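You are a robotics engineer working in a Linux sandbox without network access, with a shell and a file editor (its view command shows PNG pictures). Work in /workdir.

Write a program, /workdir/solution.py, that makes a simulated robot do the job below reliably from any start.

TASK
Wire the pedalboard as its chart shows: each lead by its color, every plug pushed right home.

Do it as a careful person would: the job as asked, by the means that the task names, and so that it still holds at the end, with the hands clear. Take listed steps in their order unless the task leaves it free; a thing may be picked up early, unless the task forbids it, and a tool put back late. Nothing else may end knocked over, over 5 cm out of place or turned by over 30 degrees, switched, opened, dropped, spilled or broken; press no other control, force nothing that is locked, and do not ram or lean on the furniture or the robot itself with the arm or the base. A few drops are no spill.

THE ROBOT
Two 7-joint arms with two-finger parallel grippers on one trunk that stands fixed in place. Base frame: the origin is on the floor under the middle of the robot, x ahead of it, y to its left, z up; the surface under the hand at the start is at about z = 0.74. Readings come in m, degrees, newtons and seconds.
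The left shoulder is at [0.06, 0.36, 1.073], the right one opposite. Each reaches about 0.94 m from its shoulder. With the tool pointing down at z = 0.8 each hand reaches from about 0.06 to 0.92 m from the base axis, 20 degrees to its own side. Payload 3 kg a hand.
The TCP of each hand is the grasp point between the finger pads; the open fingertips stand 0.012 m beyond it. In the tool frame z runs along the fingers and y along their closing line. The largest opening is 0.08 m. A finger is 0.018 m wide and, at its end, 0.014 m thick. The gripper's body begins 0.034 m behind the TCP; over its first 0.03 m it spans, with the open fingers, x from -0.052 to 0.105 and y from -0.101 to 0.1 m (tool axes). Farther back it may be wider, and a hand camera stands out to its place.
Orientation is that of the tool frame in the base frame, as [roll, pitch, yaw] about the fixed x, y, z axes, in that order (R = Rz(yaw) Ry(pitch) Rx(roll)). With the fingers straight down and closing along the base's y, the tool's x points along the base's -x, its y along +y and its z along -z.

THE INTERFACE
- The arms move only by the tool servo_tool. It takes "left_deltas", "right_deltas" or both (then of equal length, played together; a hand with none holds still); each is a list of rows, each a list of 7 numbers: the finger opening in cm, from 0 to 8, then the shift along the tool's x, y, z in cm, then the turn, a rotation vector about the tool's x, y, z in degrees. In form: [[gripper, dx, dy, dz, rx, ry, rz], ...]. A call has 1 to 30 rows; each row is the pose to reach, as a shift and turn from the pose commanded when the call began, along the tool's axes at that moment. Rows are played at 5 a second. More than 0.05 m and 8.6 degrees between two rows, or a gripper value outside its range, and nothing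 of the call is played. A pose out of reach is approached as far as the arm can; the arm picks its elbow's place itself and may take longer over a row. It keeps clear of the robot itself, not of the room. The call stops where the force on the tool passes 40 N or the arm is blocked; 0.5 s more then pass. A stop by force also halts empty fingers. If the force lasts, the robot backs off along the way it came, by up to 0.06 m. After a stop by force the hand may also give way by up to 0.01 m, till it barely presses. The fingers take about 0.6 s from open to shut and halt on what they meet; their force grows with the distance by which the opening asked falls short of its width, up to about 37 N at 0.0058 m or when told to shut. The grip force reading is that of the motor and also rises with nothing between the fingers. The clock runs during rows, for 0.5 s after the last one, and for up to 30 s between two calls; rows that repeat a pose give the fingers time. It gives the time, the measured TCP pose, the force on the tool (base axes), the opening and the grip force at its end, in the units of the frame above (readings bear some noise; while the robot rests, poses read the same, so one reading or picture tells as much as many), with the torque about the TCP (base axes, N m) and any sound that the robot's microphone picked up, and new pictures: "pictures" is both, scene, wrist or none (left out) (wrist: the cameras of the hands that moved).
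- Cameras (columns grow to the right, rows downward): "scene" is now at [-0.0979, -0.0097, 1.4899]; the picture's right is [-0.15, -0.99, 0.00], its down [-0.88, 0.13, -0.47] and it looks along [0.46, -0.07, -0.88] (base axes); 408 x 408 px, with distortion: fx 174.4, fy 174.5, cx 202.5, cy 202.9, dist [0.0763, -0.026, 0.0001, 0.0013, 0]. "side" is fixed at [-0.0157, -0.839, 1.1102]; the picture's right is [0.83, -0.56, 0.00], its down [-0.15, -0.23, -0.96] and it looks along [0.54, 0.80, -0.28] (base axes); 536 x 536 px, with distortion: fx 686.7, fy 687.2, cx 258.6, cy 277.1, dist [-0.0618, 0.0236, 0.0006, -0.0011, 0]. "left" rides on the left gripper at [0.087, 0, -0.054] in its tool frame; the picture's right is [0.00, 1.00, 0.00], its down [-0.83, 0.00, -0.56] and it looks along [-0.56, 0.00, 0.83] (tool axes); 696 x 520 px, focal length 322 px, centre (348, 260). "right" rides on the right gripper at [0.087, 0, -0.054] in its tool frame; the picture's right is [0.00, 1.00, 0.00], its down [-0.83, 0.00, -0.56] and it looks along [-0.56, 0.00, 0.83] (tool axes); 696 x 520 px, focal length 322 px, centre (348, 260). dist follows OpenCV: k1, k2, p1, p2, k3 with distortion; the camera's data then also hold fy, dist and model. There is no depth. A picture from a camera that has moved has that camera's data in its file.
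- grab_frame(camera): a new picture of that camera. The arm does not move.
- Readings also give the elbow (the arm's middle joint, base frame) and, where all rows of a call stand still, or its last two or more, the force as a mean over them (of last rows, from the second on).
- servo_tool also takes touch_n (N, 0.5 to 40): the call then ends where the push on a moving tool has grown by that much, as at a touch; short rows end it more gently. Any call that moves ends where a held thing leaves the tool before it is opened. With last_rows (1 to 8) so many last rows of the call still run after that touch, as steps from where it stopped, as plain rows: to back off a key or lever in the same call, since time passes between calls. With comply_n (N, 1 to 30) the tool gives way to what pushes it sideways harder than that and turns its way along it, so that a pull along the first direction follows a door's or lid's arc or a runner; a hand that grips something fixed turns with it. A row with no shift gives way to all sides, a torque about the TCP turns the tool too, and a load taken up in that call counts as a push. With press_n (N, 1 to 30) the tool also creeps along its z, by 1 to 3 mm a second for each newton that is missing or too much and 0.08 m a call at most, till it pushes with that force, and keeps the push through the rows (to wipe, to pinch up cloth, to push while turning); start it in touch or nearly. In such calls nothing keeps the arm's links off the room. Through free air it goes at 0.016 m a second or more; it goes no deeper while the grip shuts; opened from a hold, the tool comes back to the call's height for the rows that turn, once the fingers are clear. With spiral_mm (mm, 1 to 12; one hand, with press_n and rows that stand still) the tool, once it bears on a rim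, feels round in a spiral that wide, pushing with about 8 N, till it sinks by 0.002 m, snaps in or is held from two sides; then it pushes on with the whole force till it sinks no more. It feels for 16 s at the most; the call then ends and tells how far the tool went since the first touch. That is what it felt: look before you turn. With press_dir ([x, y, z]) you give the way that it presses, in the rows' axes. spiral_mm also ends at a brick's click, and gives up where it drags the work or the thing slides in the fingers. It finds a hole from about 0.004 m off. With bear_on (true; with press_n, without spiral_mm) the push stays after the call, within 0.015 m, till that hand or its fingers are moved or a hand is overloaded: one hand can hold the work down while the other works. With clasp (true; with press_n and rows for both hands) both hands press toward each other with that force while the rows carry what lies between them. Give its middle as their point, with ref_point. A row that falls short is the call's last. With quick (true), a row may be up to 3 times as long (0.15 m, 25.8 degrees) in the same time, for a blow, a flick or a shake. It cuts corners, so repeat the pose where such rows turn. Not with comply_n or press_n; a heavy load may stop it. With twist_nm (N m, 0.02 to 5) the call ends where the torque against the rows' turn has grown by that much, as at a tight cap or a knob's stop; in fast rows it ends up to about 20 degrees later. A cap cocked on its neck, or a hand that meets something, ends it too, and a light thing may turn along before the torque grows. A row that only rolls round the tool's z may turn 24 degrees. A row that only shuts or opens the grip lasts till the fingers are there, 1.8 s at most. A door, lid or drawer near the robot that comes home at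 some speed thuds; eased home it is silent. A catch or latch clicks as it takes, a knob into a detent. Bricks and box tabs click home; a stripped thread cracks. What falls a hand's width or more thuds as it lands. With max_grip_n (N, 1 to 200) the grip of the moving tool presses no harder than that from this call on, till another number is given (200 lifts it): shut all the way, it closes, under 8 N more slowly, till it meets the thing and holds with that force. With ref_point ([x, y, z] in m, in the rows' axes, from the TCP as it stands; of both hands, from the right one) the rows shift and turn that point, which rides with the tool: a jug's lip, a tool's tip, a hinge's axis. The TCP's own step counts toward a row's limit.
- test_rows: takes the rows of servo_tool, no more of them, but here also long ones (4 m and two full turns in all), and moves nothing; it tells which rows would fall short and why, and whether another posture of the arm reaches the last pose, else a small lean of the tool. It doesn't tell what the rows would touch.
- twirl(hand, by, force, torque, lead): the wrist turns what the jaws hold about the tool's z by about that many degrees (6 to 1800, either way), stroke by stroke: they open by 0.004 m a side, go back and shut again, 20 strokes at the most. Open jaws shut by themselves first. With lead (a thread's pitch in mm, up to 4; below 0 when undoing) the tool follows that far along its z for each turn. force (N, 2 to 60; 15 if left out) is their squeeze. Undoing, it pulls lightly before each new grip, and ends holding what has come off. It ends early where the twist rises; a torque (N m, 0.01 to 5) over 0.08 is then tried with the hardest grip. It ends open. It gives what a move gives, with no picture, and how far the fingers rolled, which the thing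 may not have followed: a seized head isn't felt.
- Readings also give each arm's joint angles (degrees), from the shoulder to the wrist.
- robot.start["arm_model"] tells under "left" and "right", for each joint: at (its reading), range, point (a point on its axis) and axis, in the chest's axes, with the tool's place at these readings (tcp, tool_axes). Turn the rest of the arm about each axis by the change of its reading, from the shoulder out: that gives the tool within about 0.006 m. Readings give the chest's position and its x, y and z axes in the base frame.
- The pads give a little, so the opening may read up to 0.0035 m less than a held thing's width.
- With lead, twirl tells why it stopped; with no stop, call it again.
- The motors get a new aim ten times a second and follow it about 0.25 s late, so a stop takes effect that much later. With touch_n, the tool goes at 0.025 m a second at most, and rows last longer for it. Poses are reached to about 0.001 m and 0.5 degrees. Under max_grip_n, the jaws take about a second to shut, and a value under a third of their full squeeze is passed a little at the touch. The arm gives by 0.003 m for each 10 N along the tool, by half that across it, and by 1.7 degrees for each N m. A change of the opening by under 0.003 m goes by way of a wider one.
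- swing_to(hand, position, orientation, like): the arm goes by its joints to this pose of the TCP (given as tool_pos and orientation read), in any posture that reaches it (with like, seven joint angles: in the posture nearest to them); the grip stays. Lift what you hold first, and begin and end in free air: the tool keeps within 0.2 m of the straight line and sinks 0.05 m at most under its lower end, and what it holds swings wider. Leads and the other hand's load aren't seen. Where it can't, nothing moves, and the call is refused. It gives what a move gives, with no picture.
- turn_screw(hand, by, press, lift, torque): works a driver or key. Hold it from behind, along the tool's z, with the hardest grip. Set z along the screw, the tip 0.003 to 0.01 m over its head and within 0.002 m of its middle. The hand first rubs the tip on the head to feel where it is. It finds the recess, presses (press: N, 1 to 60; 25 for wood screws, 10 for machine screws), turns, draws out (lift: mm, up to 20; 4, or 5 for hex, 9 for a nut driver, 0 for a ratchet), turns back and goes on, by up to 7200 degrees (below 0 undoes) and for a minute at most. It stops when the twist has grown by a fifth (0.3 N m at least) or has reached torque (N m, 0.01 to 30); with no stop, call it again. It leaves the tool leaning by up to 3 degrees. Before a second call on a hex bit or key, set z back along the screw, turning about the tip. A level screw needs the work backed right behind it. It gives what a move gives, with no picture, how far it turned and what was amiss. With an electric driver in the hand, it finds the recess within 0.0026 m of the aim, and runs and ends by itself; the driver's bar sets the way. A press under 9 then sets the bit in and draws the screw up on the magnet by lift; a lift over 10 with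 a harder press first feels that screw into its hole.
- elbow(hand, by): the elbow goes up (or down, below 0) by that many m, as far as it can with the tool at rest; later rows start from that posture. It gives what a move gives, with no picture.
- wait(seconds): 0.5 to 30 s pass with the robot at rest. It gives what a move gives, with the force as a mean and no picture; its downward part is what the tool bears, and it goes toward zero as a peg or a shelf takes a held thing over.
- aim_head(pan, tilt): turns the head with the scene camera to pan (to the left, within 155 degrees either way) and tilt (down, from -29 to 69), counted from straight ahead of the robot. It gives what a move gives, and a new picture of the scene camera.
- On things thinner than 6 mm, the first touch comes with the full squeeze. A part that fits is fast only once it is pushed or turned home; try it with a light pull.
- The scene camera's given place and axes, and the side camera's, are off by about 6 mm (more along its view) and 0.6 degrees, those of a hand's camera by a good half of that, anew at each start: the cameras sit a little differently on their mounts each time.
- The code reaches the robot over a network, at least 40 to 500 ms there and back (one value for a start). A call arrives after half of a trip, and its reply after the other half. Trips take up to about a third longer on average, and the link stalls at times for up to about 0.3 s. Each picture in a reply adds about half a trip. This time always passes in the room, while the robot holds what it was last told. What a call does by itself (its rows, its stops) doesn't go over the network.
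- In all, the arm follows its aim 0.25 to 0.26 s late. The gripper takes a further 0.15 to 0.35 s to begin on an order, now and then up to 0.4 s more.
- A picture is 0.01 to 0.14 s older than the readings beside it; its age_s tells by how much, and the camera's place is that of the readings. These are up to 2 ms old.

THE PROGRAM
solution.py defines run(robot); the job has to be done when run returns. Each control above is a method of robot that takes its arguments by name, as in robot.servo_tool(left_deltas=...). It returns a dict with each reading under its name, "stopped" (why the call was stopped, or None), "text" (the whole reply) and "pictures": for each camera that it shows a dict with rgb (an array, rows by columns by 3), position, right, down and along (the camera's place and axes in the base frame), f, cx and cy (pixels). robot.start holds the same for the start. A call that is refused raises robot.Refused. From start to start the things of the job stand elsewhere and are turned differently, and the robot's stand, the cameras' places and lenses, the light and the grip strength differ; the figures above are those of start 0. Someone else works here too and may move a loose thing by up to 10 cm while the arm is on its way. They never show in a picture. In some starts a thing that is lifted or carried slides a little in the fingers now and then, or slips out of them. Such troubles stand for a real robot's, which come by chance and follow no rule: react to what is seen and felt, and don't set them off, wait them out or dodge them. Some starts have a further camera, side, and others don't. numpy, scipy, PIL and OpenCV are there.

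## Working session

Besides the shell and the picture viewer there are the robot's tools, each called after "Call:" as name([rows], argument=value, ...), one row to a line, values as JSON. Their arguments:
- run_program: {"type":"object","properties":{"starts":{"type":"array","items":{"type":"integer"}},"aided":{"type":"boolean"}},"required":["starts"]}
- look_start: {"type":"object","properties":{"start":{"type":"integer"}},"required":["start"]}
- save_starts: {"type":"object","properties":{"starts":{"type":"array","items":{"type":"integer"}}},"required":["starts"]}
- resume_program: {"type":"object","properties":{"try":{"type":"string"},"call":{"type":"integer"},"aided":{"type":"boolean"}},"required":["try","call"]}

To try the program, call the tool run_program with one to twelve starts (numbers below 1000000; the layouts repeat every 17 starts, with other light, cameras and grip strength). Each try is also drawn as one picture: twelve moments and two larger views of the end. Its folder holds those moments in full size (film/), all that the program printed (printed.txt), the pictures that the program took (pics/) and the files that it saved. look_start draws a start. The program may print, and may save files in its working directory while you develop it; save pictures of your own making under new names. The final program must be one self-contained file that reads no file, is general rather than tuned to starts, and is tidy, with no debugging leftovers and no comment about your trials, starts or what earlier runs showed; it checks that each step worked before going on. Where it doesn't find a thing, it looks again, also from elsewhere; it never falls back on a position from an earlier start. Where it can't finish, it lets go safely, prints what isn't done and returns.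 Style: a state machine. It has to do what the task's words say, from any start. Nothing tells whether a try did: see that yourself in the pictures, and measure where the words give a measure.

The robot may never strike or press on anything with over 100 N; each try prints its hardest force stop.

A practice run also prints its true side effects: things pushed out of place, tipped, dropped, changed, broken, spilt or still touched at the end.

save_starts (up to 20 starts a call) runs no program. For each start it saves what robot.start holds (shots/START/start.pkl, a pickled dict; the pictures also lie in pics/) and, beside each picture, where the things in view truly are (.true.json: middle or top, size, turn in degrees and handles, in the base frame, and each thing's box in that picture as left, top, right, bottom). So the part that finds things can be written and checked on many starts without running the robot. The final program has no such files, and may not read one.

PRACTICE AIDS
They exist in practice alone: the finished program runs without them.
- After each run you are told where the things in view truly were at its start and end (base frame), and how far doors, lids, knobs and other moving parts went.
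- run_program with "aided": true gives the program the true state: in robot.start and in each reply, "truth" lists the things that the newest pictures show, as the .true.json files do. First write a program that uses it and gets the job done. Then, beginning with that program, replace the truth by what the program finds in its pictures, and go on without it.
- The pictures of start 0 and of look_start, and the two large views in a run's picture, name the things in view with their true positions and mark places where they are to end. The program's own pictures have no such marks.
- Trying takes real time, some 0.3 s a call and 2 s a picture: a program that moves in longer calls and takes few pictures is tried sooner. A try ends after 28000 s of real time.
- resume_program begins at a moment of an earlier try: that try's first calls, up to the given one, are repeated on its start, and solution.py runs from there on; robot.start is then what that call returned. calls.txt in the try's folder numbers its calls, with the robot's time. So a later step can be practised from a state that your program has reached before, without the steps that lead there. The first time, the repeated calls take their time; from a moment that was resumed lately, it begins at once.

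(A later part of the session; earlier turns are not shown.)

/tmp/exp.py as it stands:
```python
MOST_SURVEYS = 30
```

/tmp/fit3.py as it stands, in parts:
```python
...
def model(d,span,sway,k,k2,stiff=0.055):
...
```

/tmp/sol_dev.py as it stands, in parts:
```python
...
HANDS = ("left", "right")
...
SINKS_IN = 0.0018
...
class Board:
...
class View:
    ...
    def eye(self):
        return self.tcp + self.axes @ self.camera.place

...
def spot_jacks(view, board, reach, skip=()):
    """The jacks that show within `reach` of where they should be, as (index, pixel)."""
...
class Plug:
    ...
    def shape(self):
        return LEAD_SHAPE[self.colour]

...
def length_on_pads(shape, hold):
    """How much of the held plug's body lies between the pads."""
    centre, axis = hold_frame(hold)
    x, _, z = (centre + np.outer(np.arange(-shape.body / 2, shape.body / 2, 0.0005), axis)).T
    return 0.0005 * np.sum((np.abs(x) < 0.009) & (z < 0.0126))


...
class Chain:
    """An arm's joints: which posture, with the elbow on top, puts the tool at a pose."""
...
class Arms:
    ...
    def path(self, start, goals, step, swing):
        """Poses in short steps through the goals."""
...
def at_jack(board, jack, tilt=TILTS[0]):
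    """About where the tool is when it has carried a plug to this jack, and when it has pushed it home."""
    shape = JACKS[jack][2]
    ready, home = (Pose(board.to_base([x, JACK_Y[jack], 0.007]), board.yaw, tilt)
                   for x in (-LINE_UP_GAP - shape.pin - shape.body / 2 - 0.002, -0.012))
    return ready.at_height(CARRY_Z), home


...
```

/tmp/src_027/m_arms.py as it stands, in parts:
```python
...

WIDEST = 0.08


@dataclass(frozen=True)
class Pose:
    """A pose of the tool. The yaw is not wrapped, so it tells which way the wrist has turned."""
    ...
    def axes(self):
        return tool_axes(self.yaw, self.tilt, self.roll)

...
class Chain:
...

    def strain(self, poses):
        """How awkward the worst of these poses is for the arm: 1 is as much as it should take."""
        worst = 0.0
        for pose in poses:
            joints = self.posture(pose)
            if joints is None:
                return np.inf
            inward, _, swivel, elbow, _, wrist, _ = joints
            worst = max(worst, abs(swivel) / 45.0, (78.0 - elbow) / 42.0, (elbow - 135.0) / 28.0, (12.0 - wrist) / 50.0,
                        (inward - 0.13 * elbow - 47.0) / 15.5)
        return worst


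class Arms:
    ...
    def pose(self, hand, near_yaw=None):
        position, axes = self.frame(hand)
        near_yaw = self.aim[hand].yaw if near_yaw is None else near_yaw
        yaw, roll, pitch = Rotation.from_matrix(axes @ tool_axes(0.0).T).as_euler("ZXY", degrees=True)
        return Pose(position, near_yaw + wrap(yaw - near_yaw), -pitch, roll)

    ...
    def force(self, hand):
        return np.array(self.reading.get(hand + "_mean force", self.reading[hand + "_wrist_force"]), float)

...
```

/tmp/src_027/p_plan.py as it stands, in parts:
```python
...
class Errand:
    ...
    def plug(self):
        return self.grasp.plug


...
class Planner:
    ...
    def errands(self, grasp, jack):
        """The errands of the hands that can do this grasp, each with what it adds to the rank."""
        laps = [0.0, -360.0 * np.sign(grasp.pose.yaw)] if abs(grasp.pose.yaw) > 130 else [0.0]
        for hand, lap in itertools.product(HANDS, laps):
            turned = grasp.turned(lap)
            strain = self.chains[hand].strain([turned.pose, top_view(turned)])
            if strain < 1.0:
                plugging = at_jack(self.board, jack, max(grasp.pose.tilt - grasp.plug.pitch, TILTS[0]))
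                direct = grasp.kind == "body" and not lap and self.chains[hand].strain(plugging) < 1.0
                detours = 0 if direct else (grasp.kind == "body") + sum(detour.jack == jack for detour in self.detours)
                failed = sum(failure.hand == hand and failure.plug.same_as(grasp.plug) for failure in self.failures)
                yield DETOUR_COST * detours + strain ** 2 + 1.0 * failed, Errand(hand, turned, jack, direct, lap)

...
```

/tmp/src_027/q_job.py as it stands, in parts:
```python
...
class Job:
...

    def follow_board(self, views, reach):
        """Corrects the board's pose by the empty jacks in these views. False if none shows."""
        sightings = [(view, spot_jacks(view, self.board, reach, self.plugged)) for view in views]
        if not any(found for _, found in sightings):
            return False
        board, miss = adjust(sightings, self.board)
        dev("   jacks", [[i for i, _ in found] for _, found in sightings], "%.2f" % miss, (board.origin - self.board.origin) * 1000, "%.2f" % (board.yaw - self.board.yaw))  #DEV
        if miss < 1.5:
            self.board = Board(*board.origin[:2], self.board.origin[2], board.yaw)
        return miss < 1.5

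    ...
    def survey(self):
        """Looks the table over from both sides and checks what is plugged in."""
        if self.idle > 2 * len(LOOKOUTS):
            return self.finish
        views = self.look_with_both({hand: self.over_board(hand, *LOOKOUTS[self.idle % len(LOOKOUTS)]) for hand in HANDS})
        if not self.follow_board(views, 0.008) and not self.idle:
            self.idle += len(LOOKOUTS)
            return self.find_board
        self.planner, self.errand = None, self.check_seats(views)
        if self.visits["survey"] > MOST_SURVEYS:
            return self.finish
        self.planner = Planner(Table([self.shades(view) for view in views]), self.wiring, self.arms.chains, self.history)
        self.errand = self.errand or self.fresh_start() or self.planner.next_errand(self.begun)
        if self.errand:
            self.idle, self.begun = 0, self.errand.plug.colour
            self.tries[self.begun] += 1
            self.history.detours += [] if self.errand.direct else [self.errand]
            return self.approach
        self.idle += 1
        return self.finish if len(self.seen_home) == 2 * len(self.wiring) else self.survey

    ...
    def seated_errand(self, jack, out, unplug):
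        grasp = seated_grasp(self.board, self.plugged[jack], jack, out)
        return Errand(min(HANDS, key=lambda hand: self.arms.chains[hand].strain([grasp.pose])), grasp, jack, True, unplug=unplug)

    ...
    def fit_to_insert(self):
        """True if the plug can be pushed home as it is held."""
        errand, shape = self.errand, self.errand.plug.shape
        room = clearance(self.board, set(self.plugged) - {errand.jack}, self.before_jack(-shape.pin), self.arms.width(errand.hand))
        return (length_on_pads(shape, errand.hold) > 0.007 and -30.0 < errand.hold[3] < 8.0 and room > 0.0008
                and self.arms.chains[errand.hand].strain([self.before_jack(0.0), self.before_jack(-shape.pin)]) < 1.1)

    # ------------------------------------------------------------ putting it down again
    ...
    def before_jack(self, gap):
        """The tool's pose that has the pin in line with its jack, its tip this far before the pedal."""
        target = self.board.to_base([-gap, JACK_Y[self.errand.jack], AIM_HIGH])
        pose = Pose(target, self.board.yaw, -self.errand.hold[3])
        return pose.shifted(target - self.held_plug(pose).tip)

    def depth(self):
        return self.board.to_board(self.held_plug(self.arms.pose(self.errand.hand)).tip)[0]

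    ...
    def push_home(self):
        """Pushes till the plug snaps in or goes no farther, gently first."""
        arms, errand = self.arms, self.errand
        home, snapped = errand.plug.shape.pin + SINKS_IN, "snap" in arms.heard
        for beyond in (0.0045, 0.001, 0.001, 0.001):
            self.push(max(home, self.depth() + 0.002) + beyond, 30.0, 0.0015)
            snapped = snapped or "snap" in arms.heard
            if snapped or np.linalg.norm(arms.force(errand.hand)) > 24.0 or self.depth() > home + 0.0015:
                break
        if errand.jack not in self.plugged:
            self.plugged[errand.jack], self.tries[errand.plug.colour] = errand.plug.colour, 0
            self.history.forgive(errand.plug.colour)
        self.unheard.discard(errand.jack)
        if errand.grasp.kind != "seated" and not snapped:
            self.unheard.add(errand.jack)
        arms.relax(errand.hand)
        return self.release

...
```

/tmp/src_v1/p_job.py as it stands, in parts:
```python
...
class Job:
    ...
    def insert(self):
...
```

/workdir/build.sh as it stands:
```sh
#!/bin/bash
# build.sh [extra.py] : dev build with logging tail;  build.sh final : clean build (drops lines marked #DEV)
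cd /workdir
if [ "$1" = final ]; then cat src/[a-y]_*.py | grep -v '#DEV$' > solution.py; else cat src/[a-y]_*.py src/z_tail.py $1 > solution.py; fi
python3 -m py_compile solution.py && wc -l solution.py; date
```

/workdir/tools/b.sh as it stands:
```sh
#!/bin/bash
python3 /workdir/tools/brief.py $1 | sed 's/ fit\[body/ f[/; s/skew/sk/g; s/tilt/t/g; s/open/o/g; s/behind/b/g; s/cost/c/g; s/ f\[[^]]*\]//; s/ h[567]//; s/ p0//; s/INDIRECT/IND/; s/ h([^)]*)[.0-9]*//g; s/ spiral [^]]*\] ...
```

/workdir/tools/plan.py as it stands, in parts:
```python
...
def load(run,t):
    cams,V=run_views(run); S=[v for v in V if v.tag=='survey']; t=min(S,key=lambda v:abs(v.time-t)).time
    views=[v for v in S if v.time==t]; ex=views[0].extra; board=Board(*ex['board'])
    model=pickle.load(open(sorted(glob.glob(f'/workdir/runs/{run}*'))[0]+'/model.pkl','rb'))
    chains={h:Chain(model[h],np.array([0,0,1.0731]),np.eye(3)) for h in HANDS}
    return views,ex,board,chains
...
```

```bash
cd /workdir; python3 - <<'E'
import re
def sub(f,a,b,n=1):
    s=open(f).read(); assert s.count(a)>=1,(f,a); assert n==0 or s.count(a)==n,(f,a,s.count(a)); open(f,'w').write(s.replace(a,b))
q='src/q_job.py'
sub(q,'''    def follow_board(self, views, reach):
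        """Corrects the board's pose by the empty jacks in these views. False if none shows."""
        sightings = [(view, spot_jacks(view, self.board, reach, self.plugged)) for view in views]
''','''    def follow_board(self, views, *reaches):
        """Corrects the board's pose by the empty jacks in these views, looking ever more widely for them. False if none shows."""
        sightings = [(view, next(filter(None, (spot_jacks(view, self.board, reach, self.plugged) for reach in reaches)), []))
                     for view in views]
''')
sub(q,"if not self.follow_board(views, 0.008) and not self.idle:","if not self.follow_board(views, 0.008, 0.02) and not self.idle:")
sub(q,'''        return (length_on_pads(shape, errand.hold) > 0.007 and -30.0 < errand.hold[3] < 8.0 and room > 0.0008
                and self.arms.chains[errand.hand].strain([self.before_jack(0.0), self.before_jack(-shape.pin)]) < 1.1)
''','''        strain = self.arms.chains[errand.hand].strain([self.before_jack(0.0), self.before_jack(-shape.pin - 0.005)], PUSHING_ELBOW)
        return length_on_pads(shape, errand.hold) > 0.007 and -30.0 < errand.hold[3] < 8.0 and room > 0.0008 and strain < 1.1
''')
sub(q,'''        """Pushes till the plug snaps in or goes no farther, gently first."""
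        arms, errand = self.arms, self.errand
        home, snapped = errand.plug.shape.pin + SINKS_IN, "snap" in arms.heard
''','''        """Pushes till the plug snaps in or goes no farther, or the tool leaves its line."""
        arms, errand = self.arms, self.errand
        home, snapped, start = errand.plug.shape.pin + SINKS_IN, "snap" in arms.heard, arms.pose(errand.hand)
''')
sub(q,'''            if snapped or np.linalg.norm(arms.force(errand.hand)) > 24.0 or self.depth() > home + 0.0015:
''','''            aside = np.linalg.norm((arms.pose(errand.hand).position - start.position) @ self.board.axes[:, 1:])
            if snapped or np.linalg.norm(arms.force(errand.hand)) > 24.0 or self.depth() > home + 0.0015 or aside > 0.006:
''')
m='src/m_arms.py'
sub(m,"WIDEST = 0.08\n","WIDEST = 0.08\n\n# The least bend of the elbow for reaching, and for pushing a plug in.\nREACHING_ELBOW, PUSHING_ELBOW = 36.0, 52.0\n")
sub(m,"def strain(self, poses):","def strain(self, poses, least_elbow=REACHING_ELBOW):")
sub(m,"""(78.0 - elbow) / 42.0, (elbow - 135.0) / 28.0, (12.0 - wrist) / 50.0,
                        (inward - 0.13 * elbow - 47.0) / 15.5)""","""1.0 + (least_elbow - elbow) / 42.0, (elbow - 135.0) / 28.0,
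                        (12.0 - wrist) / 50.0, (inward - 0.13 * elbow - 47.0) / 15.5)""")
sub('src/p_plan.py',"self.chains[hand].strain(plugging) < 1.0","self.chains[hand].strain(plugging, PUSHING_ELBOW) < 1.0")
sub(q,"self.arms.chains[hand].strain([grasp.pose])), grasp, jack, True, unplug=unplug)","self.arms.chains[hand].strain([grasp.pose], PUSHING_ELBOW)), grasp, jack, True, unplug=unplug)")
E
grep -n "def seated_errand" -A4 src/q_job.py; cat /tmp/first.py; cat tools/odd.sh
```

```text
191:    def seated_errand(self, jack, out, unplug):
192-        grasp = seated_grasp(self.board, self.plugged[jack], jack, out)
193-        return Errand(min(HANDS, key=lambda hand: self.arms.chains[hand].strain([grasp.pose], PUSHING_ELBOW)), grasp, jack, True, unplug=unplug)
194-
195-    def failed(self):
import sys; sys.path.insert(0,'/workdir/tools')
from plan import *
import os
seen=set()
for run in sorted(glob.glob('/workdir/runs/01[5678]_*')):
    n=int(run.split('start')[-1])
    if n%17 in seen or not os.path.exists(run+'/views.pkl'): continue
    name=os.path.basename(run)
    try: views,ex,board,chains=load(name,0)
    except Exception as e: continue
    seen.add(n%17); QUIET[0]=True
    table=Table([Shades(v,board,ex['plugged']) for v in views]); pl=Planner(table,ex['wiring'],chains,History()); e=pl.next_errand(None); QUIET[0]=False
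    print(name,n%17,e.hand,e.plug.colour,e.jack,e.direct,plug_text(board,e.plug),grasp_text(e.grasp), [len(v) for v in table.plugs.values()])
    e.hold=np.array([e.grasp.behind,0,0.007,-4]); e.origin=e.grasp.pose
    if e.direct: pl.way(e,e.grasp.pose.at_height(CARRY_Z),at_jack(board,e.jack)[0],True)
#!/bin/bash
# odd.sh RUN : the errands of a batch that were not plain
for d in /workdir/runs/$1_start*; do n=$(basename $d); /workdir/tools/b.sh $n ${2:-300} | grep -v "shut [0-9.]* P[0-9]*/[0-9]*\*$" | grep -v "shut [0-9.]* sp snap P[0-9]*/[0-9]*$"; grep "seats" $d/log.txt | tail -1 | sed 's/[0-9]*: //g'; done
```

```bash
cd /workdir; cat > /tmp/el2.py <<'E'
import sys,re; sys.path.insert(0,'/workdir/tools')
from plan import *
seen=set()
for run in sorted(glob.glob('/workdir/runs/02[4678]_*'))[::-1]:
    name=run.split('/')[-1]; n=int(name.split('start')[1])%17
    if n in seen: continue
    seen.add(n)
    L=pickle.load(open(run+'/views.pkl','rb')); model=pickle.load(open(run+'/model.pkl','rb'))
    chains={h:Chain(model[h],np.array([0,0,1.0731]),np.eye(3)) for h in HANDS}
    board=Board(*L[-1]['extra']['board'])
    print(name,n,' '.join('%d:%.2f/%.2f'%(j,*[min(9,chains[h].strain(at_jack(board,j),PUSHING_ELBOW)) for h in HANDS]) for j in range(1,13)))
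E
python3 /tmp/el2.py; ./build.sh /tmp/exp.py
```

```text
028_start114 12 1:0.30/0.63 2:0.17/0.33 3:0.02/0.16 4:0.02/0.02 5:0.02/0.02 6:0.02/0.02 7:0.02/0.02 8:0.02/0.02 9:0.12/0.02 10:0.29/0.04 11:0.60/0.15 12:0.89/0.05
028_start113 11 1:0.02/0.22 2:0.02/0.02 3:0.02/0.02 4:0.02/0.02 5:0.10/0.02 6:0.27/0.02 7:0.48/0.02 8:0.84/0.06 9:1.23/0.02 10:9.00/0.20 11:9.00/0.28 12:9.00/0.15
028_start112 10 1:0.14/9.00 2:0.11/9.00 3:0.01/9.00 4:0.04/1.29 5:0.01/0.68 6:0.02/0.41 7:0.02/0.19 8:0.02/0.02 9:0.02/0.02 10:0.02/0.02 11:0.03/0.02 12:0.17/0.02
028_start111 9 1:0.20/9.00 2:0.17/1.38 3:0.01/0.85 4:0.08/0.57 5:0.02/0.23 6:0.02/0.03 7:0.02/0.02 8:0.02/0.02 9:0.02/0.03 10:0.02/0.03 11:0.04/0.03 12:0.18/0.03
028_start109 7 1:0.10/1.37 2:0.03/0.71 3:0.01/0.46 4:0.02/0.26 5:0.02/0.02 6:0.02/0.02 7:0.02/0.02 8:0.02/0.03 9:0.02/0.03 10:0.12/0.03 11:0.35/0.16 12:0.53/0.11
028_start108 6 1:0.52/0.21 2:0.36/0.02 3:0.11/0.02 4:0.10/0.02 5:0.03/0.02 6:0.03/0.02 7:0.03/0.02 8:0.02/0.14 9:0.05/0.08 10:0.22/0.31 11:0.54/0.39 12:0.83/0.28
028_start107 5 1:0.01/9.00 2:0.02/1.45 3:0.02/0.95 4:0.02/0.70 5:0.02/0.42 6:0.02/0.26 7:0.06/0.12 8:0.28/0.01 9:0.45/0.01 10:0.66/0.01 11:1.11/0.01 12:9.00/0.01
028_start106 4 1:0.02/0.24 2:0.02/0.02 3:0.02/0.02 4:0.02/0.02 5:0.02/0.02 6:0.05/0.02 7:0.23/0.02 8:0.52/0.04 9:0.77/0.02 10:1.13/0.19 11:9.00/0.26 12:9.00/0.13
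028_start105 3 1:0.75/0.75 2:0.66/0.39 3:0.44/0.19 4:0.49/0.02 5:0.19/0.02 6:0.04/0.03 7:0.03/0.03 8:0.03/0.03 9:0.03/0.03 10:0.03/0.23 11:0.02/0.39 12:0.05/0.35
028_start104 2 1:0.02/1.16 2:0.02/0.70 3:0.02/0.49 4:0.02/0.32 5:0.02/0.10 6:0.02/0.02 7:0.02/0.02 8:0.21/0.02 9:0.38/0.01 10:0.59/0.01 11:1.00/0.01 12:9.00/0.01
027_start99 14 1:0.06/9.00 2:0.05/9.00 3:0.01/1.24 4:0.01/0.79 5:0.01/0.39 6:0.01/0.15 7:0.02/0.02 8:0.02/0.03 9:0.02/0.03 10:0.02/0.03 11:0.02/0.03 12:0.11/0.03
027_start98 13 1:0.41/0.03 2:0.27/0.03 3:0.03/0.03 4:0.03/0.03 5:0.03/0.04 6:0.03/0.15 7:0.02/0.31 8:0.02/0.63 9:0.07/0.61 10:0.24/0.84 11:0.55/0.96 12:0.83/0.88
027_start93 8 1:0.83/0.02 2:0.64/0.03 3:0.39/0.03 4:0.35/0.03 5:0.04/0.03 6:0.04/0.03 7:0.03/0.15 8:0.03/0.45 9:0.03/0.39 10:0.04/0.60 11:0.34/0.68 12:0.59/0.57
027_start86 1 1:0.46/0.03 2:0.27/0.02 3:0.04/0.02 4:0.03/0.02 5:0.03/0.02 6:0.03/0.02 7:0.03/0.02 8:0.06/0.16 9:0.25/0.07 10:0.47/0.27 11:0.91/0.32 12:9.00/0.18
027_start85 0 1:0.30/0.03 2:0.14/0.03 3:0.03/0.03 4:0.03/0.03 5:0.03/0.03 6:0.02/0.18 7:0.02/0.33 8:0.09/0.64 9:0.26/0.59 10:0.47/0.81 11:0.86/0.91 12:1.43/0.81
027_start83 15 1:0.70/0.59 2:0.60/0.27 3:0.38/0.09 4:0.42/0.02 5:0.10/0.03 6:0.03/0.03 7:0.03/0.03 8:0.03/0.04 9:0.03/0.04 10:0.03/0.29 11:0.02/0.44 12:0.17/0.39
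027_start101 16 1:0.01/1.15 2:0.01/0.67 3:0.01/0.46 4:0.01/0.28 5:0.02/0.05 6:0.07/0.02 7:0.22/0.02 8:0.45/0.02 9:0.64/0.02 10:0.88/0.02 11:9.00/0.01 12:9.00/0.01
2284 solution.py
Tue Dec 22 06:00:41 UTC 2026
```

Call:
run_program(starts=[115,118,119,120,121,122,124,126,127,130])

```text
start 115: the program ran to its end; ended at 1197 s after 359 calls; force stops 0; side effects: none; picture: runs/030_start115/film.png
truly, at the start (base frame, m): orange lead middle [0.283, 0.033, 0.744]; orange plug middle [0.275, 0.157, 0.747], turned 4.0 degrees; orange plug middle [0.289, -0.091, 0.747], turned -177.0 degrees; white lead middle [0.399, -0.178, 0.743]; white plug middle [0.303, -0.04, 0.745], turned 40.0 degrees; white plug middle [0.432, -0.338, 0.745], turned 173.0 degrees; blue lead middle [0.34, 0.001, 0.746]; blue plug middle [0.33, 0.19, 0.747], turned 3.0 degrees; blue plug middle [0.329, -0.188, 0.747], turned 175.0 degrees; red lead middle [0.392, -0.087, 0.745]; red plug middle [0.386, 0.118, 0.745], turned -172.0 degrees; red plug middle [0.361, -0.289, 0.745], turned -15.0 degrees; green lead middle [0.42, 0.09, 0.744]; green plug middle [0.426, 0.215, 0.747], turned 177.0 degrees; green plug middle [0.416, -0.034, 0.747], turned -1.0 degrees; purple lead middle [0.465, -0.091, 0.743]
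truly, at the end (base frame, m): orange lead middle [0.456, 0.11, 0.779]; orange plug middle [0.533, 0.121, 0.786], turned -94.0 degrees; orange plug middle [0.529, 0.076, 0.786], turned -102.0 degrees; white lead middle [0.427, -0.023, 0.776]; white plug middle [0.505, -0.109, 0.786], turned -95.0 degrees; white plug middle [0.519, 0.046, 0.786], turned -95.0 degrees; blue lead middle [0.417, -0.064, 0.771]; blue plug middle [0.523, 0.014, 0.786], turned -95.0 degrees; blue plug middle [0.507, -0.159, 0.786], turned -95.0 degrees; red lead middle [0.407, -0.173, 0.763]; red plug middle [0.487, -0.296, 0.786], turned -91.0 degrees; red plug middle [0.508, -0.072, 0.786], turned 86.0 degrees; green lead middle [0.425, -0.232, 0.78]; green plug middle [0.498, -0.266, 0.786], turned 84.0 degrees; green plug middle [0.502, -0.22, 0.786], turned 84.0 degrees; purple lead middle [0.424, -0.109, 0.763]
The pedalboard is wired as its chart shows.

start 118: the program ran to its end; ended at 1420 s after 431 calls; force stops 0; side effects: none; picture: runs/030_start118/film.png
truly, at the start (base frame, m): orange lead middle [0.448, 0.085, 0.744]; orange plug middle [0.444, 0.209, 0.747], turned 2.0 degrees; orange plug middle [0.45, -0.04, 0.747], turned -179.0 degrees; white lead middle [0.472, -0.087, 0.743]; white plug middle [0.463, 0.084, 0.745], turned -178.0 degrees; white plug middle [0.483, -0.258, 0.745], turned 4.0 degrees; blue lead middle [0.522, 0.089, 0.743]; blue plug middle [0.522, 0.279, 0.747], turned 139.0 degrees; blue plug middle [0.521, -0.1, 0.747], turned 134.0 degrees; red lead middle [0.61, 0.073, 0.743]; red plug middle [0.612, 0.279, 0.745], turned 179.0 degrees; red plug middle [0.61, -0.133, 0.745], turned 1.0 degrees; green lead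 middle [0.566, 0.061, 0.744]; green plug middle [0.567, 0.185, 0.747], turned 179.0 degrees; green plug middle [0.567, -0.064, 0.747], turned 1.0 degrees; purple lead middle [0.585, -0.061, 0.743]
truly, at the end (base frame, m): orange lead middle [0.592, 0.156, 0.779]; orange plug middle [0.666, 0.125, 0.786], turned -91.0 degrees; orange plug middle [0.669, 0.17, 0.786], turned 86.0 degrees; white lead middle [0.568, 0.017, 0.77]; white plug middle [0.647, -0.061, 0.786], turned 87.0 degrees; white plug middle [0.657, 0.094, 0.786], turned 91.0 degrees; blue lead middle [0.56, -0.019, 0.768]; blue plug middle [0.651, -0.111, 0.786], turned 50.0 degrees; blue plug middle [0.662, 0.063, 0.786], turned 87.0 degrees; red lead middle [0.551, -0.126, 0.761]; red plug middle [0.65, -0.023, 0.786], turned -89.0 degrees; red plug middle [0.636, -0.248, 0.786], turned 100.0 degrees; green lead middle [0.57, -0.191, 0.781]; green plug middle [0.648, -0.172, 0.786], turned 85.0 degrees; green plug middle [0.645, -0.218, 0.786], turned -94.0 degrees; purple lead middle [0.564, -0.06, 0.767]
The pedalboard is wired as its chart shows.

start 119: the program ran to its end; ended at 1171 s after 376 calls; force stops 0; side effects: none; picture: runs/030_start119/film.png
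truly, at the start (base frame, m): orange lead middle [0.287, 0.031, 0.744]; orange plug middle [0.281, 0.155, 0.747], turned 3.0 degrees; orange plug middle [0.292, -0.093, 0.747], turned -178.0 degrees; white lead middle [0.316, -0.12, 0.743]; white plug middle [0.32, 0.051, 0.745], turned 178.0 degrees; white plug middle [0.314, -0.291, 0.745], turned 0.0 degrees; blue lead middle [0.352, -0.054, 0.743]; blue plug middle [0.347, 0.136, 0.747], turned 140.0 degrees; blue plug middle [0.357, -0.243, 0.747], turned 135.0 degrees; red lead middle [0.39, -0.17, 0.743]; red plug middle [0.373, 0.035, 0.745], turned -176.0 degrees; red plug middle [0.408, -0.376, 0.745], turned 6.0 degrees; green lead middle [0.482, -0.056, 0.746]; green plug middle [0.477, 0.069, 0.747], turned 1.0 degrees; green plug middle [0.494, -0.18, 0.747], turned -170.0 degrees; purple lead middle [0.468, -0.186, 0.743]
truly, at the end (base frame, m): orange lead middle [0.461, 0.081, 0.779]; orange plug middle [0.539, 0.1, 0.786], turned -92.0 degrees; orange plug middle [0.536, 0.055, 0.786], turned -94.0 degrees; white lead middle [0.436, -0.047, 0.774]; white plug middle [0.527, 0.025, 0.786], turned 85.0 degrees; white plug middle [0.516, -0.131, 0.786], turned -97.0 degrees; blue lead middle [0.428, -0.088, 0.77]; blue plug middle [0.521, -0.18, 0.786], turned 73.0 degrees; blue plug middle [0.532, -0.007, 0.786], turned 88.0 degrees; red lead middle [0.419, -0.201, 0.762]; red plug middle [0.519, -0.093, 0.786], turned -93.0 degrees; red plug middle [0.504, -0.317, 0.786], turned -97.0 degrees; green lead middle [0.439, -0.255, 0.783]; green plug middle [0.516, -0.242, 0.786], turned -94.0 degrees; green plug middle [0.514, -0.287, 0.786], turned -93.0 degrees; purple lead middle [0.435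, -0.128, 0.763]
The pedalboard is wired as its chart shows.

start 120: the program ran to its end; ended at 1079 s after 363 calls; force stops 0; side effects: none; picture: runs/030_start120/film.png
truly, at the start (base frame, m): orange lead middle [0.334, 0.064, 0.744]; orange plug middle [0.341, 0.188, 0.747], turned -3.0 degrees; orange plug middle [0.325, -0.06, 0.747], turned 175.0 degrees; white lead middle [0.37, -0.044, 0.743]; white plug middle [0.376, 0.127, 0.745], turned 177.0 degrees; white plug middle [0.365, -0.215, 0.745], turned -1.0 degrees; blue lead middle [0.396, 0.053, 0.743]; blue plug middle [0.391, 0.242, 0.747], turned 135.0 degrees; blue plug middle [0.402, -0.136, 0.747], turned 146.0 degrees; red lead middle [0.426, -0.039, 0.743]; red plug middle [0.434, 0.167, 0.745], turned 177.0 degrees; red plug middle [0.419, -0.245, 0.745], turned -1.0 degrees; green lead middle [0.465, 0.127, 0.744]; green plug middle [0.472, 0.252, 0.747], turned 177.0 degrees; green plug middle [0.461, 0.003, 0.747], turned -2.0 degrees; purple lead middle [0.468, -0.072, 0.743]
truly, at the end (base frame, m): orange lead middle [0.462, 0.124, 0.781]; orange plug middle [0.533, 0.159, 0.786], turned -79.0 degrees; orange plug middle [0.541, 0.115, 0.786], turned -81.0 degrees; white lead middle [0.466, -0.007, 0.773]; white plug middle [0.538, 0.083, 0.786], turned 72.0 degrees; white plug middle [0.563, -0.071, 0.786], turned -79.0 degrees; blue lead middle [0.467, -0.047, 0.77]; blue plug middle [0.55, 0.054, 0.786], turned 87.0 degrees; blue plug middle [0.578, -0.118, 0.786], turned -82.0 degrees; red lead middle [0.484, -0.159, 0.76]; red plug middle [0.592, -0.256, 0.786], turned -75.0 degrees; red plug middle [0.557, -0.033, 0.786], turned 101.0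 degrees; green lead middle [0.515, -0.211, 0.781]; green plug middle [0.587, -0.179, 0.786], turned -80.0 degrees; green plug middle [0.594, -0.224, 0.786], turned 101.0 degrees; purple lead middle [0.484, -0.086, 0.762]
The pedalboard is wired as its chart shows.

start 121: the program ran to its end; ended at 1259 s after 386 calls; force stops 0; side effects: none; picture: runs/030_start121/film.png
truly, at the start (base frame, m): orange lead middle [0.421, 0.204, 0.744]; orange plug middle [0.42, 0.328, 0.747], turned 1.0 degrees; orange plug middle [0.421, 0.079, 0.747], turned 179.0 degrees; white lead middle [0.488, -0.001, 0.743]; white plug middle [0.477, 0.17, 0.745], turned -177.0 degrees; white plug middle [0.5, -0.172, 0.745], turned 5.0 degrees; blue lead middle [0.53, 0.124, 0.744]; blue plug middle [0.499, 0.311, 0.747], turned 10.0 degrees; blue plug middle [0.56, -0.063, 0.747], turned -172.0 degrees; red lead middle [0.57, -0.034, 0.743]; red plug middle [0.539, 0.17, 0.745], turned -172.0 degrees; red plug middle [0.604, -0.237, 0.745], turned 4.0 degrees; green lead middle [0.567, 0.156, 0.744]; green plug middle [0.568, 0.28, 0.747], turned 179.0 degrees; green plug middle [0.567, 0.031, 0.747], turned 0.0 degrees; purple lead middle [0.55, 0.022, 0.747]
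truly, at the end (base frame, m): orange lead middle [0.558, 0.181, 0.78]; orange plug middle [0.632, 0.21, 0.786], turned -86.0 degrees; orange plug middle [0.635, 0.165, 0.786], turned -87.0 degrees; white lead middle [0.549, 0.049, 0.769]; white plug middle [0.629, 0.133, 0.786], turned 24.0 degrees; white plug middle [0.638, -0.022, 0.786], turned -88.0 degrees; blue lead middle [0.547, 0.01, 0.766]; blue plug middle [0.648, -0.071, 0.786], turned -77.0 degrees; blue plug middle [0.638, 0.103, 0.786], turned 94.0 degrees; red lead middle [0.549, -0.101, 0.764]; red plug middle [0.636, 0.016, 0.786], turned 97.0 degrees; red plug middle [0.649, -0.209, 0.786], turned -87.0 degrees; green lead middle [0.578, -0.16, 0.78]; green plug middle [0.654, -0.177, 0.786], turned -87.0 degrees; green plug middle [0.652, -0.132, 0.786], turned -87.0 degrees; purple lead middle [0.557, -0.029, 0.768]
The pedalboard is wired as its chart shows.

start 122: the program ran to its end; ended at 1412 s after 436 calls; force stops 0; side effects: none; picture: runs/030_start122/film.png
truly, at the start (base frame, m): orange lead middle [0.359, 0.192, 0.744]; orange plug middle [0.372, 0.316, 0.747], turned -5.0 degrees; orange plug middle [0.347, 0.068, 0.747], turned 176.0 degrees; white lead middle [0.358, -0.016, 0.743]; white plug middle [0.4, 0.148, 0.746], turned 161.0 degrees; white plug middle [0.34, -0.186, 0.745], turned -7.0 degrees; blue lead middle [0.42, 0.191, 0.743]; blue plug middle [0.42, 0.381, 0.747], turned 119.0 degrees; blue plug middle [0.421, 0.002, 0.747], turned 80.0 degrees; red lead middle [0.391, 0.095, 0.744]; red plug middle [0.455, 0.291, 0.746], turned 162.0 degrees; red plug middle [0.329, -0.101, 0.746], turned -21.0 degrees; green lead middle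 [0.467, 0.257, 0.744]; green plug middle [0.473, 0.381, 0.747], turned 177.0 degrees; green plug middle [0.463, 0.132, 0.747], turned -1.0 degrees; purple lead middle [0.487, 0.051, 0.743]
truly, at the end (base frame, m): orange lead middle [0.458, 0.244, 0.776]; orange plug middle [0.533, 0.216, 0.786], turned 90.0 degrees; orange plug middle [0.533, 0.261, 0.786], turned 90.0 degrees; white lead middle [0.441, 0.104, 0.773]; white plug middle [0.526, 0.184, 0.786], turned 93.0 degrees; white plug middle [0.528, 0.029, 0.786], turned 105.0 degrees; blue lead middle [0.437, 0.068, 0.77]; blue plug middle [0.535, -0.02, 0.786], turned -80.0 degrees; blue plug middle [0.534, 0.154, 0.786], turned 93.0 degrees; red lead middle [0.436, -0.048, 0.762]; red plug middle [0.527, 0.067, 0.786], turned -88.0 degrees; red plug middle [0.529, -0.158, 0.786], turned -91.0 degrees; green lead middle [0.46, -0.101, 0.779]; green plug middle [0.536, -0.127, 0.786], turned 89.0 degrees; green plug middle [0.536, -0.082, 0.786], turned 90.0 degrees; purple lead middle [0.456, 0.048, 0.776]
The pedalboard is wired as its chart shows.

start 124: the program ran to its end; ended at 1344 s after 416 calls; force stops 0; side effects: none; picture: runs/030_start124/film.png
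truly, at the start (base frame, m): orange lead middle [0.45, 0.158, 0.744]; orange plug middle [0.467, 0.281, 0.747], turned -7.0 degrees; orange plug middle [0.431, 0.034, 0.747], turned 171.0 degrees; white lead middle [0.495, -0.111, 0.743]; white plug middle [0.482, 0.06, 0.745], turned -177.0 degrees; white plug middle [0.509, -0.282, 0.745], turned 6.0 degrees; blue lead middle [0.507, 0.105, 0.743]; blue plug middle [0.507, 0.294, 0.747], turned 148.0 degrees; blue plug middle [0.507, -0.084, 0.747], turned 129.0 degrees; red lead middle [0.538, 0.113, 0.743]; red plug middle [0.539, 0.319, 0.745], turned 179.0 degrees; red plug middle [0.539, -0.093, 0.745], turned 1.0 degrees; green lead middle [0.62, 0.133, 0.744]; green plug middle [0.615, 0.257, 0.747], turned -178.0 degrees; green plug middle [0.626, 0.008, 0.747], turned 3.0 degrees; purple lead middle [0.586, -0.045, 0.743]
truly, at the end (base frame, m): orange lead middle [0.582, 0.21, 0.781]; orange plug middle [0.656, 0.241, 0.786], turned -85.0 degrees; orange plug middle [0.66, 0.196, 0.786], turned -86.0 degrees; white lead middle [0.576, 0.08, 0.773]; white plug middle [0.655, 0.164, 0.786], turned 87.0 degrees; white plug middle [0.668, 0.009, 0.786], turned -89.0 degrees; blue lead middle [0.574, 0.039, 0.77]; blue plug middle [0.678, -0.039, 0.786], turned 91.0 degrees; blue plug middle [0.665, 0.134, 0.786], turned 96.0 degrees; red lead middle [0.582, -0.071, 0.76]; red plug middle [0.683, -0.177, 0.786], turned 92.0 degrees; red plug middle [0.665, 0.047, 0.786], turned 101.0 degrees; green lead middle [0.61, -0.123, 0.782]; green plug middle [0.684, -0.101, 0.786], turned -86.0 degrees; green plug middle [0.688, -0.146, 0.786], turned -85.0 degrees; purple lead middle [0.587, 0.0, 0.763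]
The pedalboard is wired as its chart shows.

start 126: the program ran to its end; ended at 1135 s after 364 calls; force stops 0; side effects: none; picture: runs/030_start126/film.png
truly, at the start (base frame, m): orange lead middle [0.386, 0.138, 0.744]; orange plug middle [0.393, 0.262, 0.747], turned -3.0 degrees; orange plug middle [0.376, 0.013, 0.747], turned 175.0 degrees; white lead middle [0.407, -0.029, 0.743]; white plug middle [0.428, 0.141, 0.745], turned 172.0 degrees; white plug middle [0.388, -0.199, 0.745], turned -6.0 degrees; blue lead middle [0.457, 0.055, 0.743]; blue plug middle [0.457, 0.245, 0.747], turned 148.0 degrees; blue plug middle [0.457, -0.134, 0.747], turned 129.0 degrees; red lead middle [0.528, 0.086, 0.743]; red plug middle [0.557, 0.29, 0.745], turned 171.0 degrees; red plug middle [0.499, -0.118, 0.745], turned -7.0 degrees; green lead middle [0.514, 0.136, 0.744]; green plug middle [0.52, 0.261, 0.747], turned 177.0 degrees; green plug middle [0.511, 0.012, 0.747], turned -1.0 degrees; purple lead middle [0.538, -0.065, 0.743]
truly, at the end (base frame, m): orange lead middle [0.549, 0.207, 0.78]; orange plug middle [0.622, 0.178, 0.786], turned 90.0 degrees; orange plug middle [0.626, 0.223, 0.786], turned -98.0 degrees; white lead middle [0.519, 0.077, 0.773]; white plug middle [0.612, 0.148, 0.786], turned -66.0 degrees; white plug middle [0.597, -0.007, 0.786], turned -101.0 degrees; blue lead middle [0.511, 0.039, 0.77]; blue plug middle [0.6, -0.056, 0.786], turned -93.0 degrees; blue plug middle [0.616, 0.117, 0.786], turned 86.0 degrees; red lead middle [0.5, -0.071, 0.76]; red plug middle [0.58, -0.193, 0.786], turned 79.0 degrees; red plug middle [0.601, 0.031, 0.786], turned 85.0 degrees; green lead middle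 [0.517, -0.13, 0.78]; green plug middle [0.59, -0.163, 0.786], turned 84.0 degrees; green plug middle [0.594, -0.118, 0.786], turned 84.0 degrees; purple lead middle [0.517, 0.0, 0.762]
The pedalboard is wired as its chart shows.

start 127: the program ran to its end; ended at 1024 s after 357 calls; force stops 0; side effects: none; picture: runs/030_start127/film.png
truly, at the start (base frame, m): orange lead middle [0.302, 0.113, 0.744]; orange plug middle [0.308, 0.238, 0.747], turned -2.0 degrees; orange plug middle [0.294, -0.011, 0.747], turned 176.0 degrees; white lead middle [0.319, -0.071, 0.743]; white plug middle [0.325, 0.1, 0.745], turned 177.0 degrees; white plug middle [0.315, -0.242, 0.745], turned -1.0 degrees; blue lead middle [0.354, 0.055, 0.743]; blue plug middle [0.351, 0.244, 0.747], turned 129.0 degrees; blue plug middle [0.357, -0.135, 0.747], turned 149.0 degrees; red lead middle [0.387, -0.01, 0.743]; red plug middle [0.388, 0.196, 0.745], turned 179.0 degrees; red plug middle [0.388, -0.216, 0.745], turned 1.0 degrees; green lead middle [0.417, 0.105, 0.744]; green plug middle [0.418, 0.23, 0.747], turned 179.0 degrees; green plug middle [0.418, -0.02, 0.747], turned 1.0 degrees; purple lead middle [0.443, -0.075, 0.743]
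truly, at the end (base frame, m): orange lead middle [0.408, 0.142, 0.779]; orange plug middle [0.48, 0.176, 0.786], turned -82.0 degrees; orange plug middle [0.486, 0.131, 0.786], turned -83.0 degrees; white lead middle [0.408, 0.011, 0.775]; white plug middle [0.483, 0.1, 0.786], turned 96.0 degrees; white plug middle [0.503, -0.055, 0.786], turned 98.0 degrees; blue lead middle [0.408, -0.03, 0.773]; blue plug middle [0.494, 0.07, 0.786], turned -81.0 degrees; blue plug middle [0.517, -0.103, 0.786], turned -111.0 degrees; red lead middle [0.422, -0.142, 0.761]; red plug middle [0.498, -0.017, 0.786], turned -79.0 degrees; red plug middle [0.528, -0.24, 0.786], turned -94.0 degrees; green lead middle [0.452, -0.194, 0.781]; green plug middle [0.525, -0.164, 0.786], turned -81.0 degrees; green plug middle [0.531, -0.209, 0.786], turned 99.0 degrees; purple lead middle [0.424, -0.069, 0.764]
The pedalboard is wired as its chart shows.

start 130: the program ran to its end; ended at 1066 s after 359 calls; force stops 0; side effects: none; picture: runs/030_start130/film.png
truly, at the start (base frame, m): orange lead middle [0.405, 0.037, 0.744]; orange plug middle [0.411, 0.162, 0.747], turned -2.0 degrees; orange plug middle [0.397, -0.087, 0.747], turned 176.0 degrees; white lead middle [0.411, -0.158, 0.743]; white plug middle [0.423, 0.012, 0.745], turned 175.0 degrees; white plug middle [0.4, -0.329, 0.745], turned -3.0 degrees; blue lead middle [0.573, -0.034, 0.743]; blue plug middle [0.56, 0.155, 0.747], turned 140.0 degrees; blue plug middle [0.587, -0.224, 0.747], turned 146.0 degrees; red lead middle [0.489, -0.026, 0.743]; red plug middle [0.483, 0.18, 0.745], turned -179.0 degrees; red plug middle [0.496, -0.232, 0.745], turned 3.0 degrees; green lead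 middle [0.522, 0.004, 0.744]; green plug middle [0.523, 0.128, 0.747], turned 180.0 degrees; green plug middle [0.523, -0.121, 0.747], turned 0.0 degrees; purple lead middle [0.523, -0.174, 0.743]
truly, at the end (base frame, m): orange lead middle [0.56, 0.064, 0.78]; orange plug middle [0.637, 0.083, 0.786], turned -93.0 degrees; orange plug middle [0.635, 0.038, 0.786], turned -96.0 degrees; white lead middle [0.536, -0.067, 0.77]; white plug middle [0.625, 0.007, 0.785], turned -87.0 degrees; white plug middle [0.616, -0.148, 0.786], turned 88.0 degrees; blue lead middle [0.531, -0.105, 0.764]; blue plug middle [0.631, -0.024, 0.786], turned 84.0 degrees; blue plug middle [0.62, -0.198, 0.786], turned -96.0 degrees; red lead middle [0.52, -0.216, 0.76]; red plug middle [0.604, -0.335, 0.786], turned -66.0 degrees; red plug middle [0.618, -0.11, 0.786], turned 88.0 degrees; green lead middle [0.54, -0.274, 0.78]; green plug middle [0.614, -0.305, 0.786], turned 86.0 degrees; green plug middle [0.616, -0.259, 0.786], turned 86.0 degrees; purple lead middle [0.534, -0.145, 0.765]
The pedalboard is wired as its chart shows.
```

```bash
cd /workdir; tools/odd.sh 030 260; cat > tools/ends.py <<'E'
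"""ends.py RUN : the row of jacks in the last pictures of each start of a batch (works on final builds too)"""
import sys,glob,json,re,cv2,numpy as np
rows=[]
for d in sorted(glob.glob('/workdir/runs/%s_start*'%sys.argv[1]),key=lambda d:int(d.split('start')[-1])):
    parts=[]
    for h in ('left','right'):
        f=sorted(glob.glob(d+'/pics/*_%s.png'%h),key=lambda f:int(re.findall(r'(\d+)_\w+\.png',f)[0]))[-1]
        im=cv2.imread(f)[::-1,::-1].astype(np.float32)
        im=np.clip(255*(im/np.percentile(im.reshape(-1,3),75,axis=0)/1.25)**.8,0,255).astype(np.uint8)
        im=im[150:235,240:560] if h=='left' else im[150:235,140:460]
        parts.append(cv2.resize(im,None,fx=2.6,fy=2.6,interpolation=cv2.INTER_CUBIC))
    row=np.hstack(parts); cv2.putText(row,d.split('start')[-1],(4,200),0,0.9,(0,0,255),2); rows.append(row)
for k in range(0,len(rows),5): cv2.imwrite('/workdir/view/e%d.png'%(k//5),np.vstack(rows[k:k+5]))
E
python3 tools/ends.py 030
```

```text
##### 030_start115
 233: R purple 9 (d72 y150 yaw95 s1.00) [sk64 t14 o68 b-3 z15 c2.9] shut 9.8 GIVE_UP_JACK LAY_DOWN place [-170. 120.] 90.0 2.6 !! move failed in move convey None {'right': array([61.6, 63.7, 283.5, -25.8, -9.9, 0.])} {'right': array([164., -38., -92., 100., -4
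 end 1197
   seats {-0.5, -0.5, 0.5, 0.5, -0.5, -0.5, 0.5, 0.8, 0.5, 0.5, -0.2, -0.5}
##### 030_start118
 238: L red 12 IND (d71 y302 yaw94 s1.00) [sk0 z14 c0.5] shut 9.4 LAY_DOWN place [-200. 270.] 130.0 1.7
 502: L purple 9 (d80 y130 yaw89 s1.00) [sk43 t24 o44 b-0 z17 c2.3] shut 9.7 LAY_DOWN place [-190. 165.] 90.0 1.2
 659: L purple 5 (d151 y151 yaw75 s1.00) [sk-12 z14 c1.6] shut 10.0 LAY_DOWN place [-110. 120.] 30.0 1.0
 1050: L white 7 IND (d144 y-153 yaw-86 s0.82) [cable sk30 z14 c6.0] cable 0.70 [0. 0. 0.] shut 3.4 LAY_DOWN place [-180. -105.] -70.0 1.5 conveyed False 3.4 [2.9 -4.7 -1.2] PUT_BACK FAILED
 seats{12: 2.5} 1111: R red 12 (d14 y-225 h46 yaw0 s1.00) [seated sk0 z50 c0.0] shut 9.9 P11/13 P11/21 P12/30
 end 1420
   seats {-0.5, -0.7, 1.0, 1.0, 1.0, 0.3, -0.2, -0.7, 1.3, 0.5, -0.5, -0.7}
##### 030_start119
 55: L green 11 (d35 y-78 yaw-79 s1.00) [sk-64 t24 o71 b-3 z16 c3.4] shut 12.0 LAY_DOWN place [-110. -75.] -70.0 2.5
 248: R purple 9 (d51 y75 yaw84 s1.00) [sk64 t14 o68 b-3 z15 c3.0] shut 9.8 LAY_DOWN place [-130. 90.] 70.0 1.2
 586: R red 6 (d95 y112 yaw70 s1.00) [sk43 t14 o44 b-0 z15 c2.0] shut 10.0 LAY_DOWN place [-120. 60.] 30.0 0.5
 end 1171
   seats {-0.5, -0.2, 1.0, 0.5, 0.5, 0.5, 0.0, -0.5, 0.5, 1.3, -0.5, -0.5}
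##### 030_start120
 661: L blue 8 IND (d212 y-168 yaw-103 s1.00) [cable sk0 z14 c4.8] cable 0.85 [1. -0.5 0.] shut 3.7 LAY_DOWN place [-180. -150.] -70.0 1.1
 end 1079
   seats {-0.7, -0.5, 0.8, 0.3, 0.5, 0.8, -0.7, -0.7, 0.5, 0.3, -0.7, -0.7}
##### 030_start121
 60: L green 10 IND (d67 y260 yaw87 s0.87) [rake sk0 t24 o0 b43 z17 c4.5] cable 0.75 [-0.5 0. 0.] RAKE
 592: R red 12 IND (d82 y-339 yaw91 s0.92) [sk0 z15 c0.0] FAILED
 611: R red 12 IND (d82 y-339 yaw90 s0.89) [sk24 z15 c1.0] FAILED
 630: R red 12 IND (d81 y-340 yaw90 s0.88) [sk-24 z15 c1.0] FAILED
 end 1259
   seats {-0.7, -0.5, -0.5, -0.5, 0.5, 0.5, 0.8, 1.3, 0.5, -0.5, -0.5, 0.5}
##### 030_start122
 1265: R orange 2 (d92 y41 yaw-58 s0.74) [sk-34 z18 c9.6] fit (d91 y37 h11 yaw-47 p-13 s0.74) None FAILED
 1289: L orange 2 (d92 y42 yaw-56 s0.76) [sk-51 z17 c12.1] shut 13.2 lifted False 13.0 over 0.00 [0.9 3.8 -3.] PUT_BACK FAILED
 end 1412
   seats {-0.2, -0.5, 0.5, 1.3, 0.8, 0.8, -0.5, -0.2, 1.5, 0.5, -0.2, 0.3}
##### 030_start124
 63: R green 11 (d54 y-24 yaw-92 s1.00) [sk-64 t24 o71 b-3 z17 c3.2] shut 12.3 GIVE_UP_JACK LAY_DOWN place [-150. -195.] -90.0 0.8
 489: L red 12 IND (d116 y284 yaw84 s0.97) [sk0 z15 c0.0] shut 9.9 LAY_DOWN PUT_BACK FAILED
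 555: L red 6 IND (d154 y-134 yaw-95 s1.00) [cable sk0 z14 c5.0] cable 0.72 [0. 0. 0.] shut 2.3 LAY_DOWN place [-150. -165.] -90.0 0.6
 end 1344
   seats {-0.5, -0.5, 1.3, 0.8, 0.8, 0.8, 0.5, 0.0, -0.5, -0.2, 1.0, 0.8}
##### 030_start126
 237: R purple 9 IND (d78 y72 yaw94 s1.00) [rake sk0 t24 o0 b39 z16 c4.5] cable 0.60 [-1. 0.5 0.] RAKE
 end 1134
   seats {-0.5, -0.2, 0.3, 1.3, 0.8, 0.3, 0.0, -0.5, 1.0, 1.5, -0.2, -1.0}
##### 030_start127
 202: R purple 9 IND (d16 y111 yaw71 s1.00) [rake sk0 t24 o0 b49 z16 c4.6] cable 0.67 [0. 0. 0.] down True [-0.4 0.5 1.9] [0.7 -0.1 1.1] RAKE
 703: R orange 1 (d171 y271 yaw81 s1.00) [sk0 z14 c0.0] !! swing refused right it found no way there; nothing moved !! move failed in move swing None {'right': array([2.1, -8.9, 0.6, -1.4, -0.4, -0.2])} {'right': array([42., 57., 45., 70., -39., 84., 0.])} FAI
 end 1024
   seats {-0.7, -0.5, 0.8, 0.8, 0.8, 1.0, -0.5, -0.5, -0.5, -0.2, 1.0, 0.5}
##### 030_start130
 54: R green 11 (d123 y223 yaw94 s0.97) [sk0 z14 c0.0] shut 12.6 P31/13 P33/14*
 end 1066
   seats {-0.5, -0.5, -0.5, 0.0, 1.0, 0.8, 1.3, 0.8, 1.0, 1.3, -0.5, -0.2}
```

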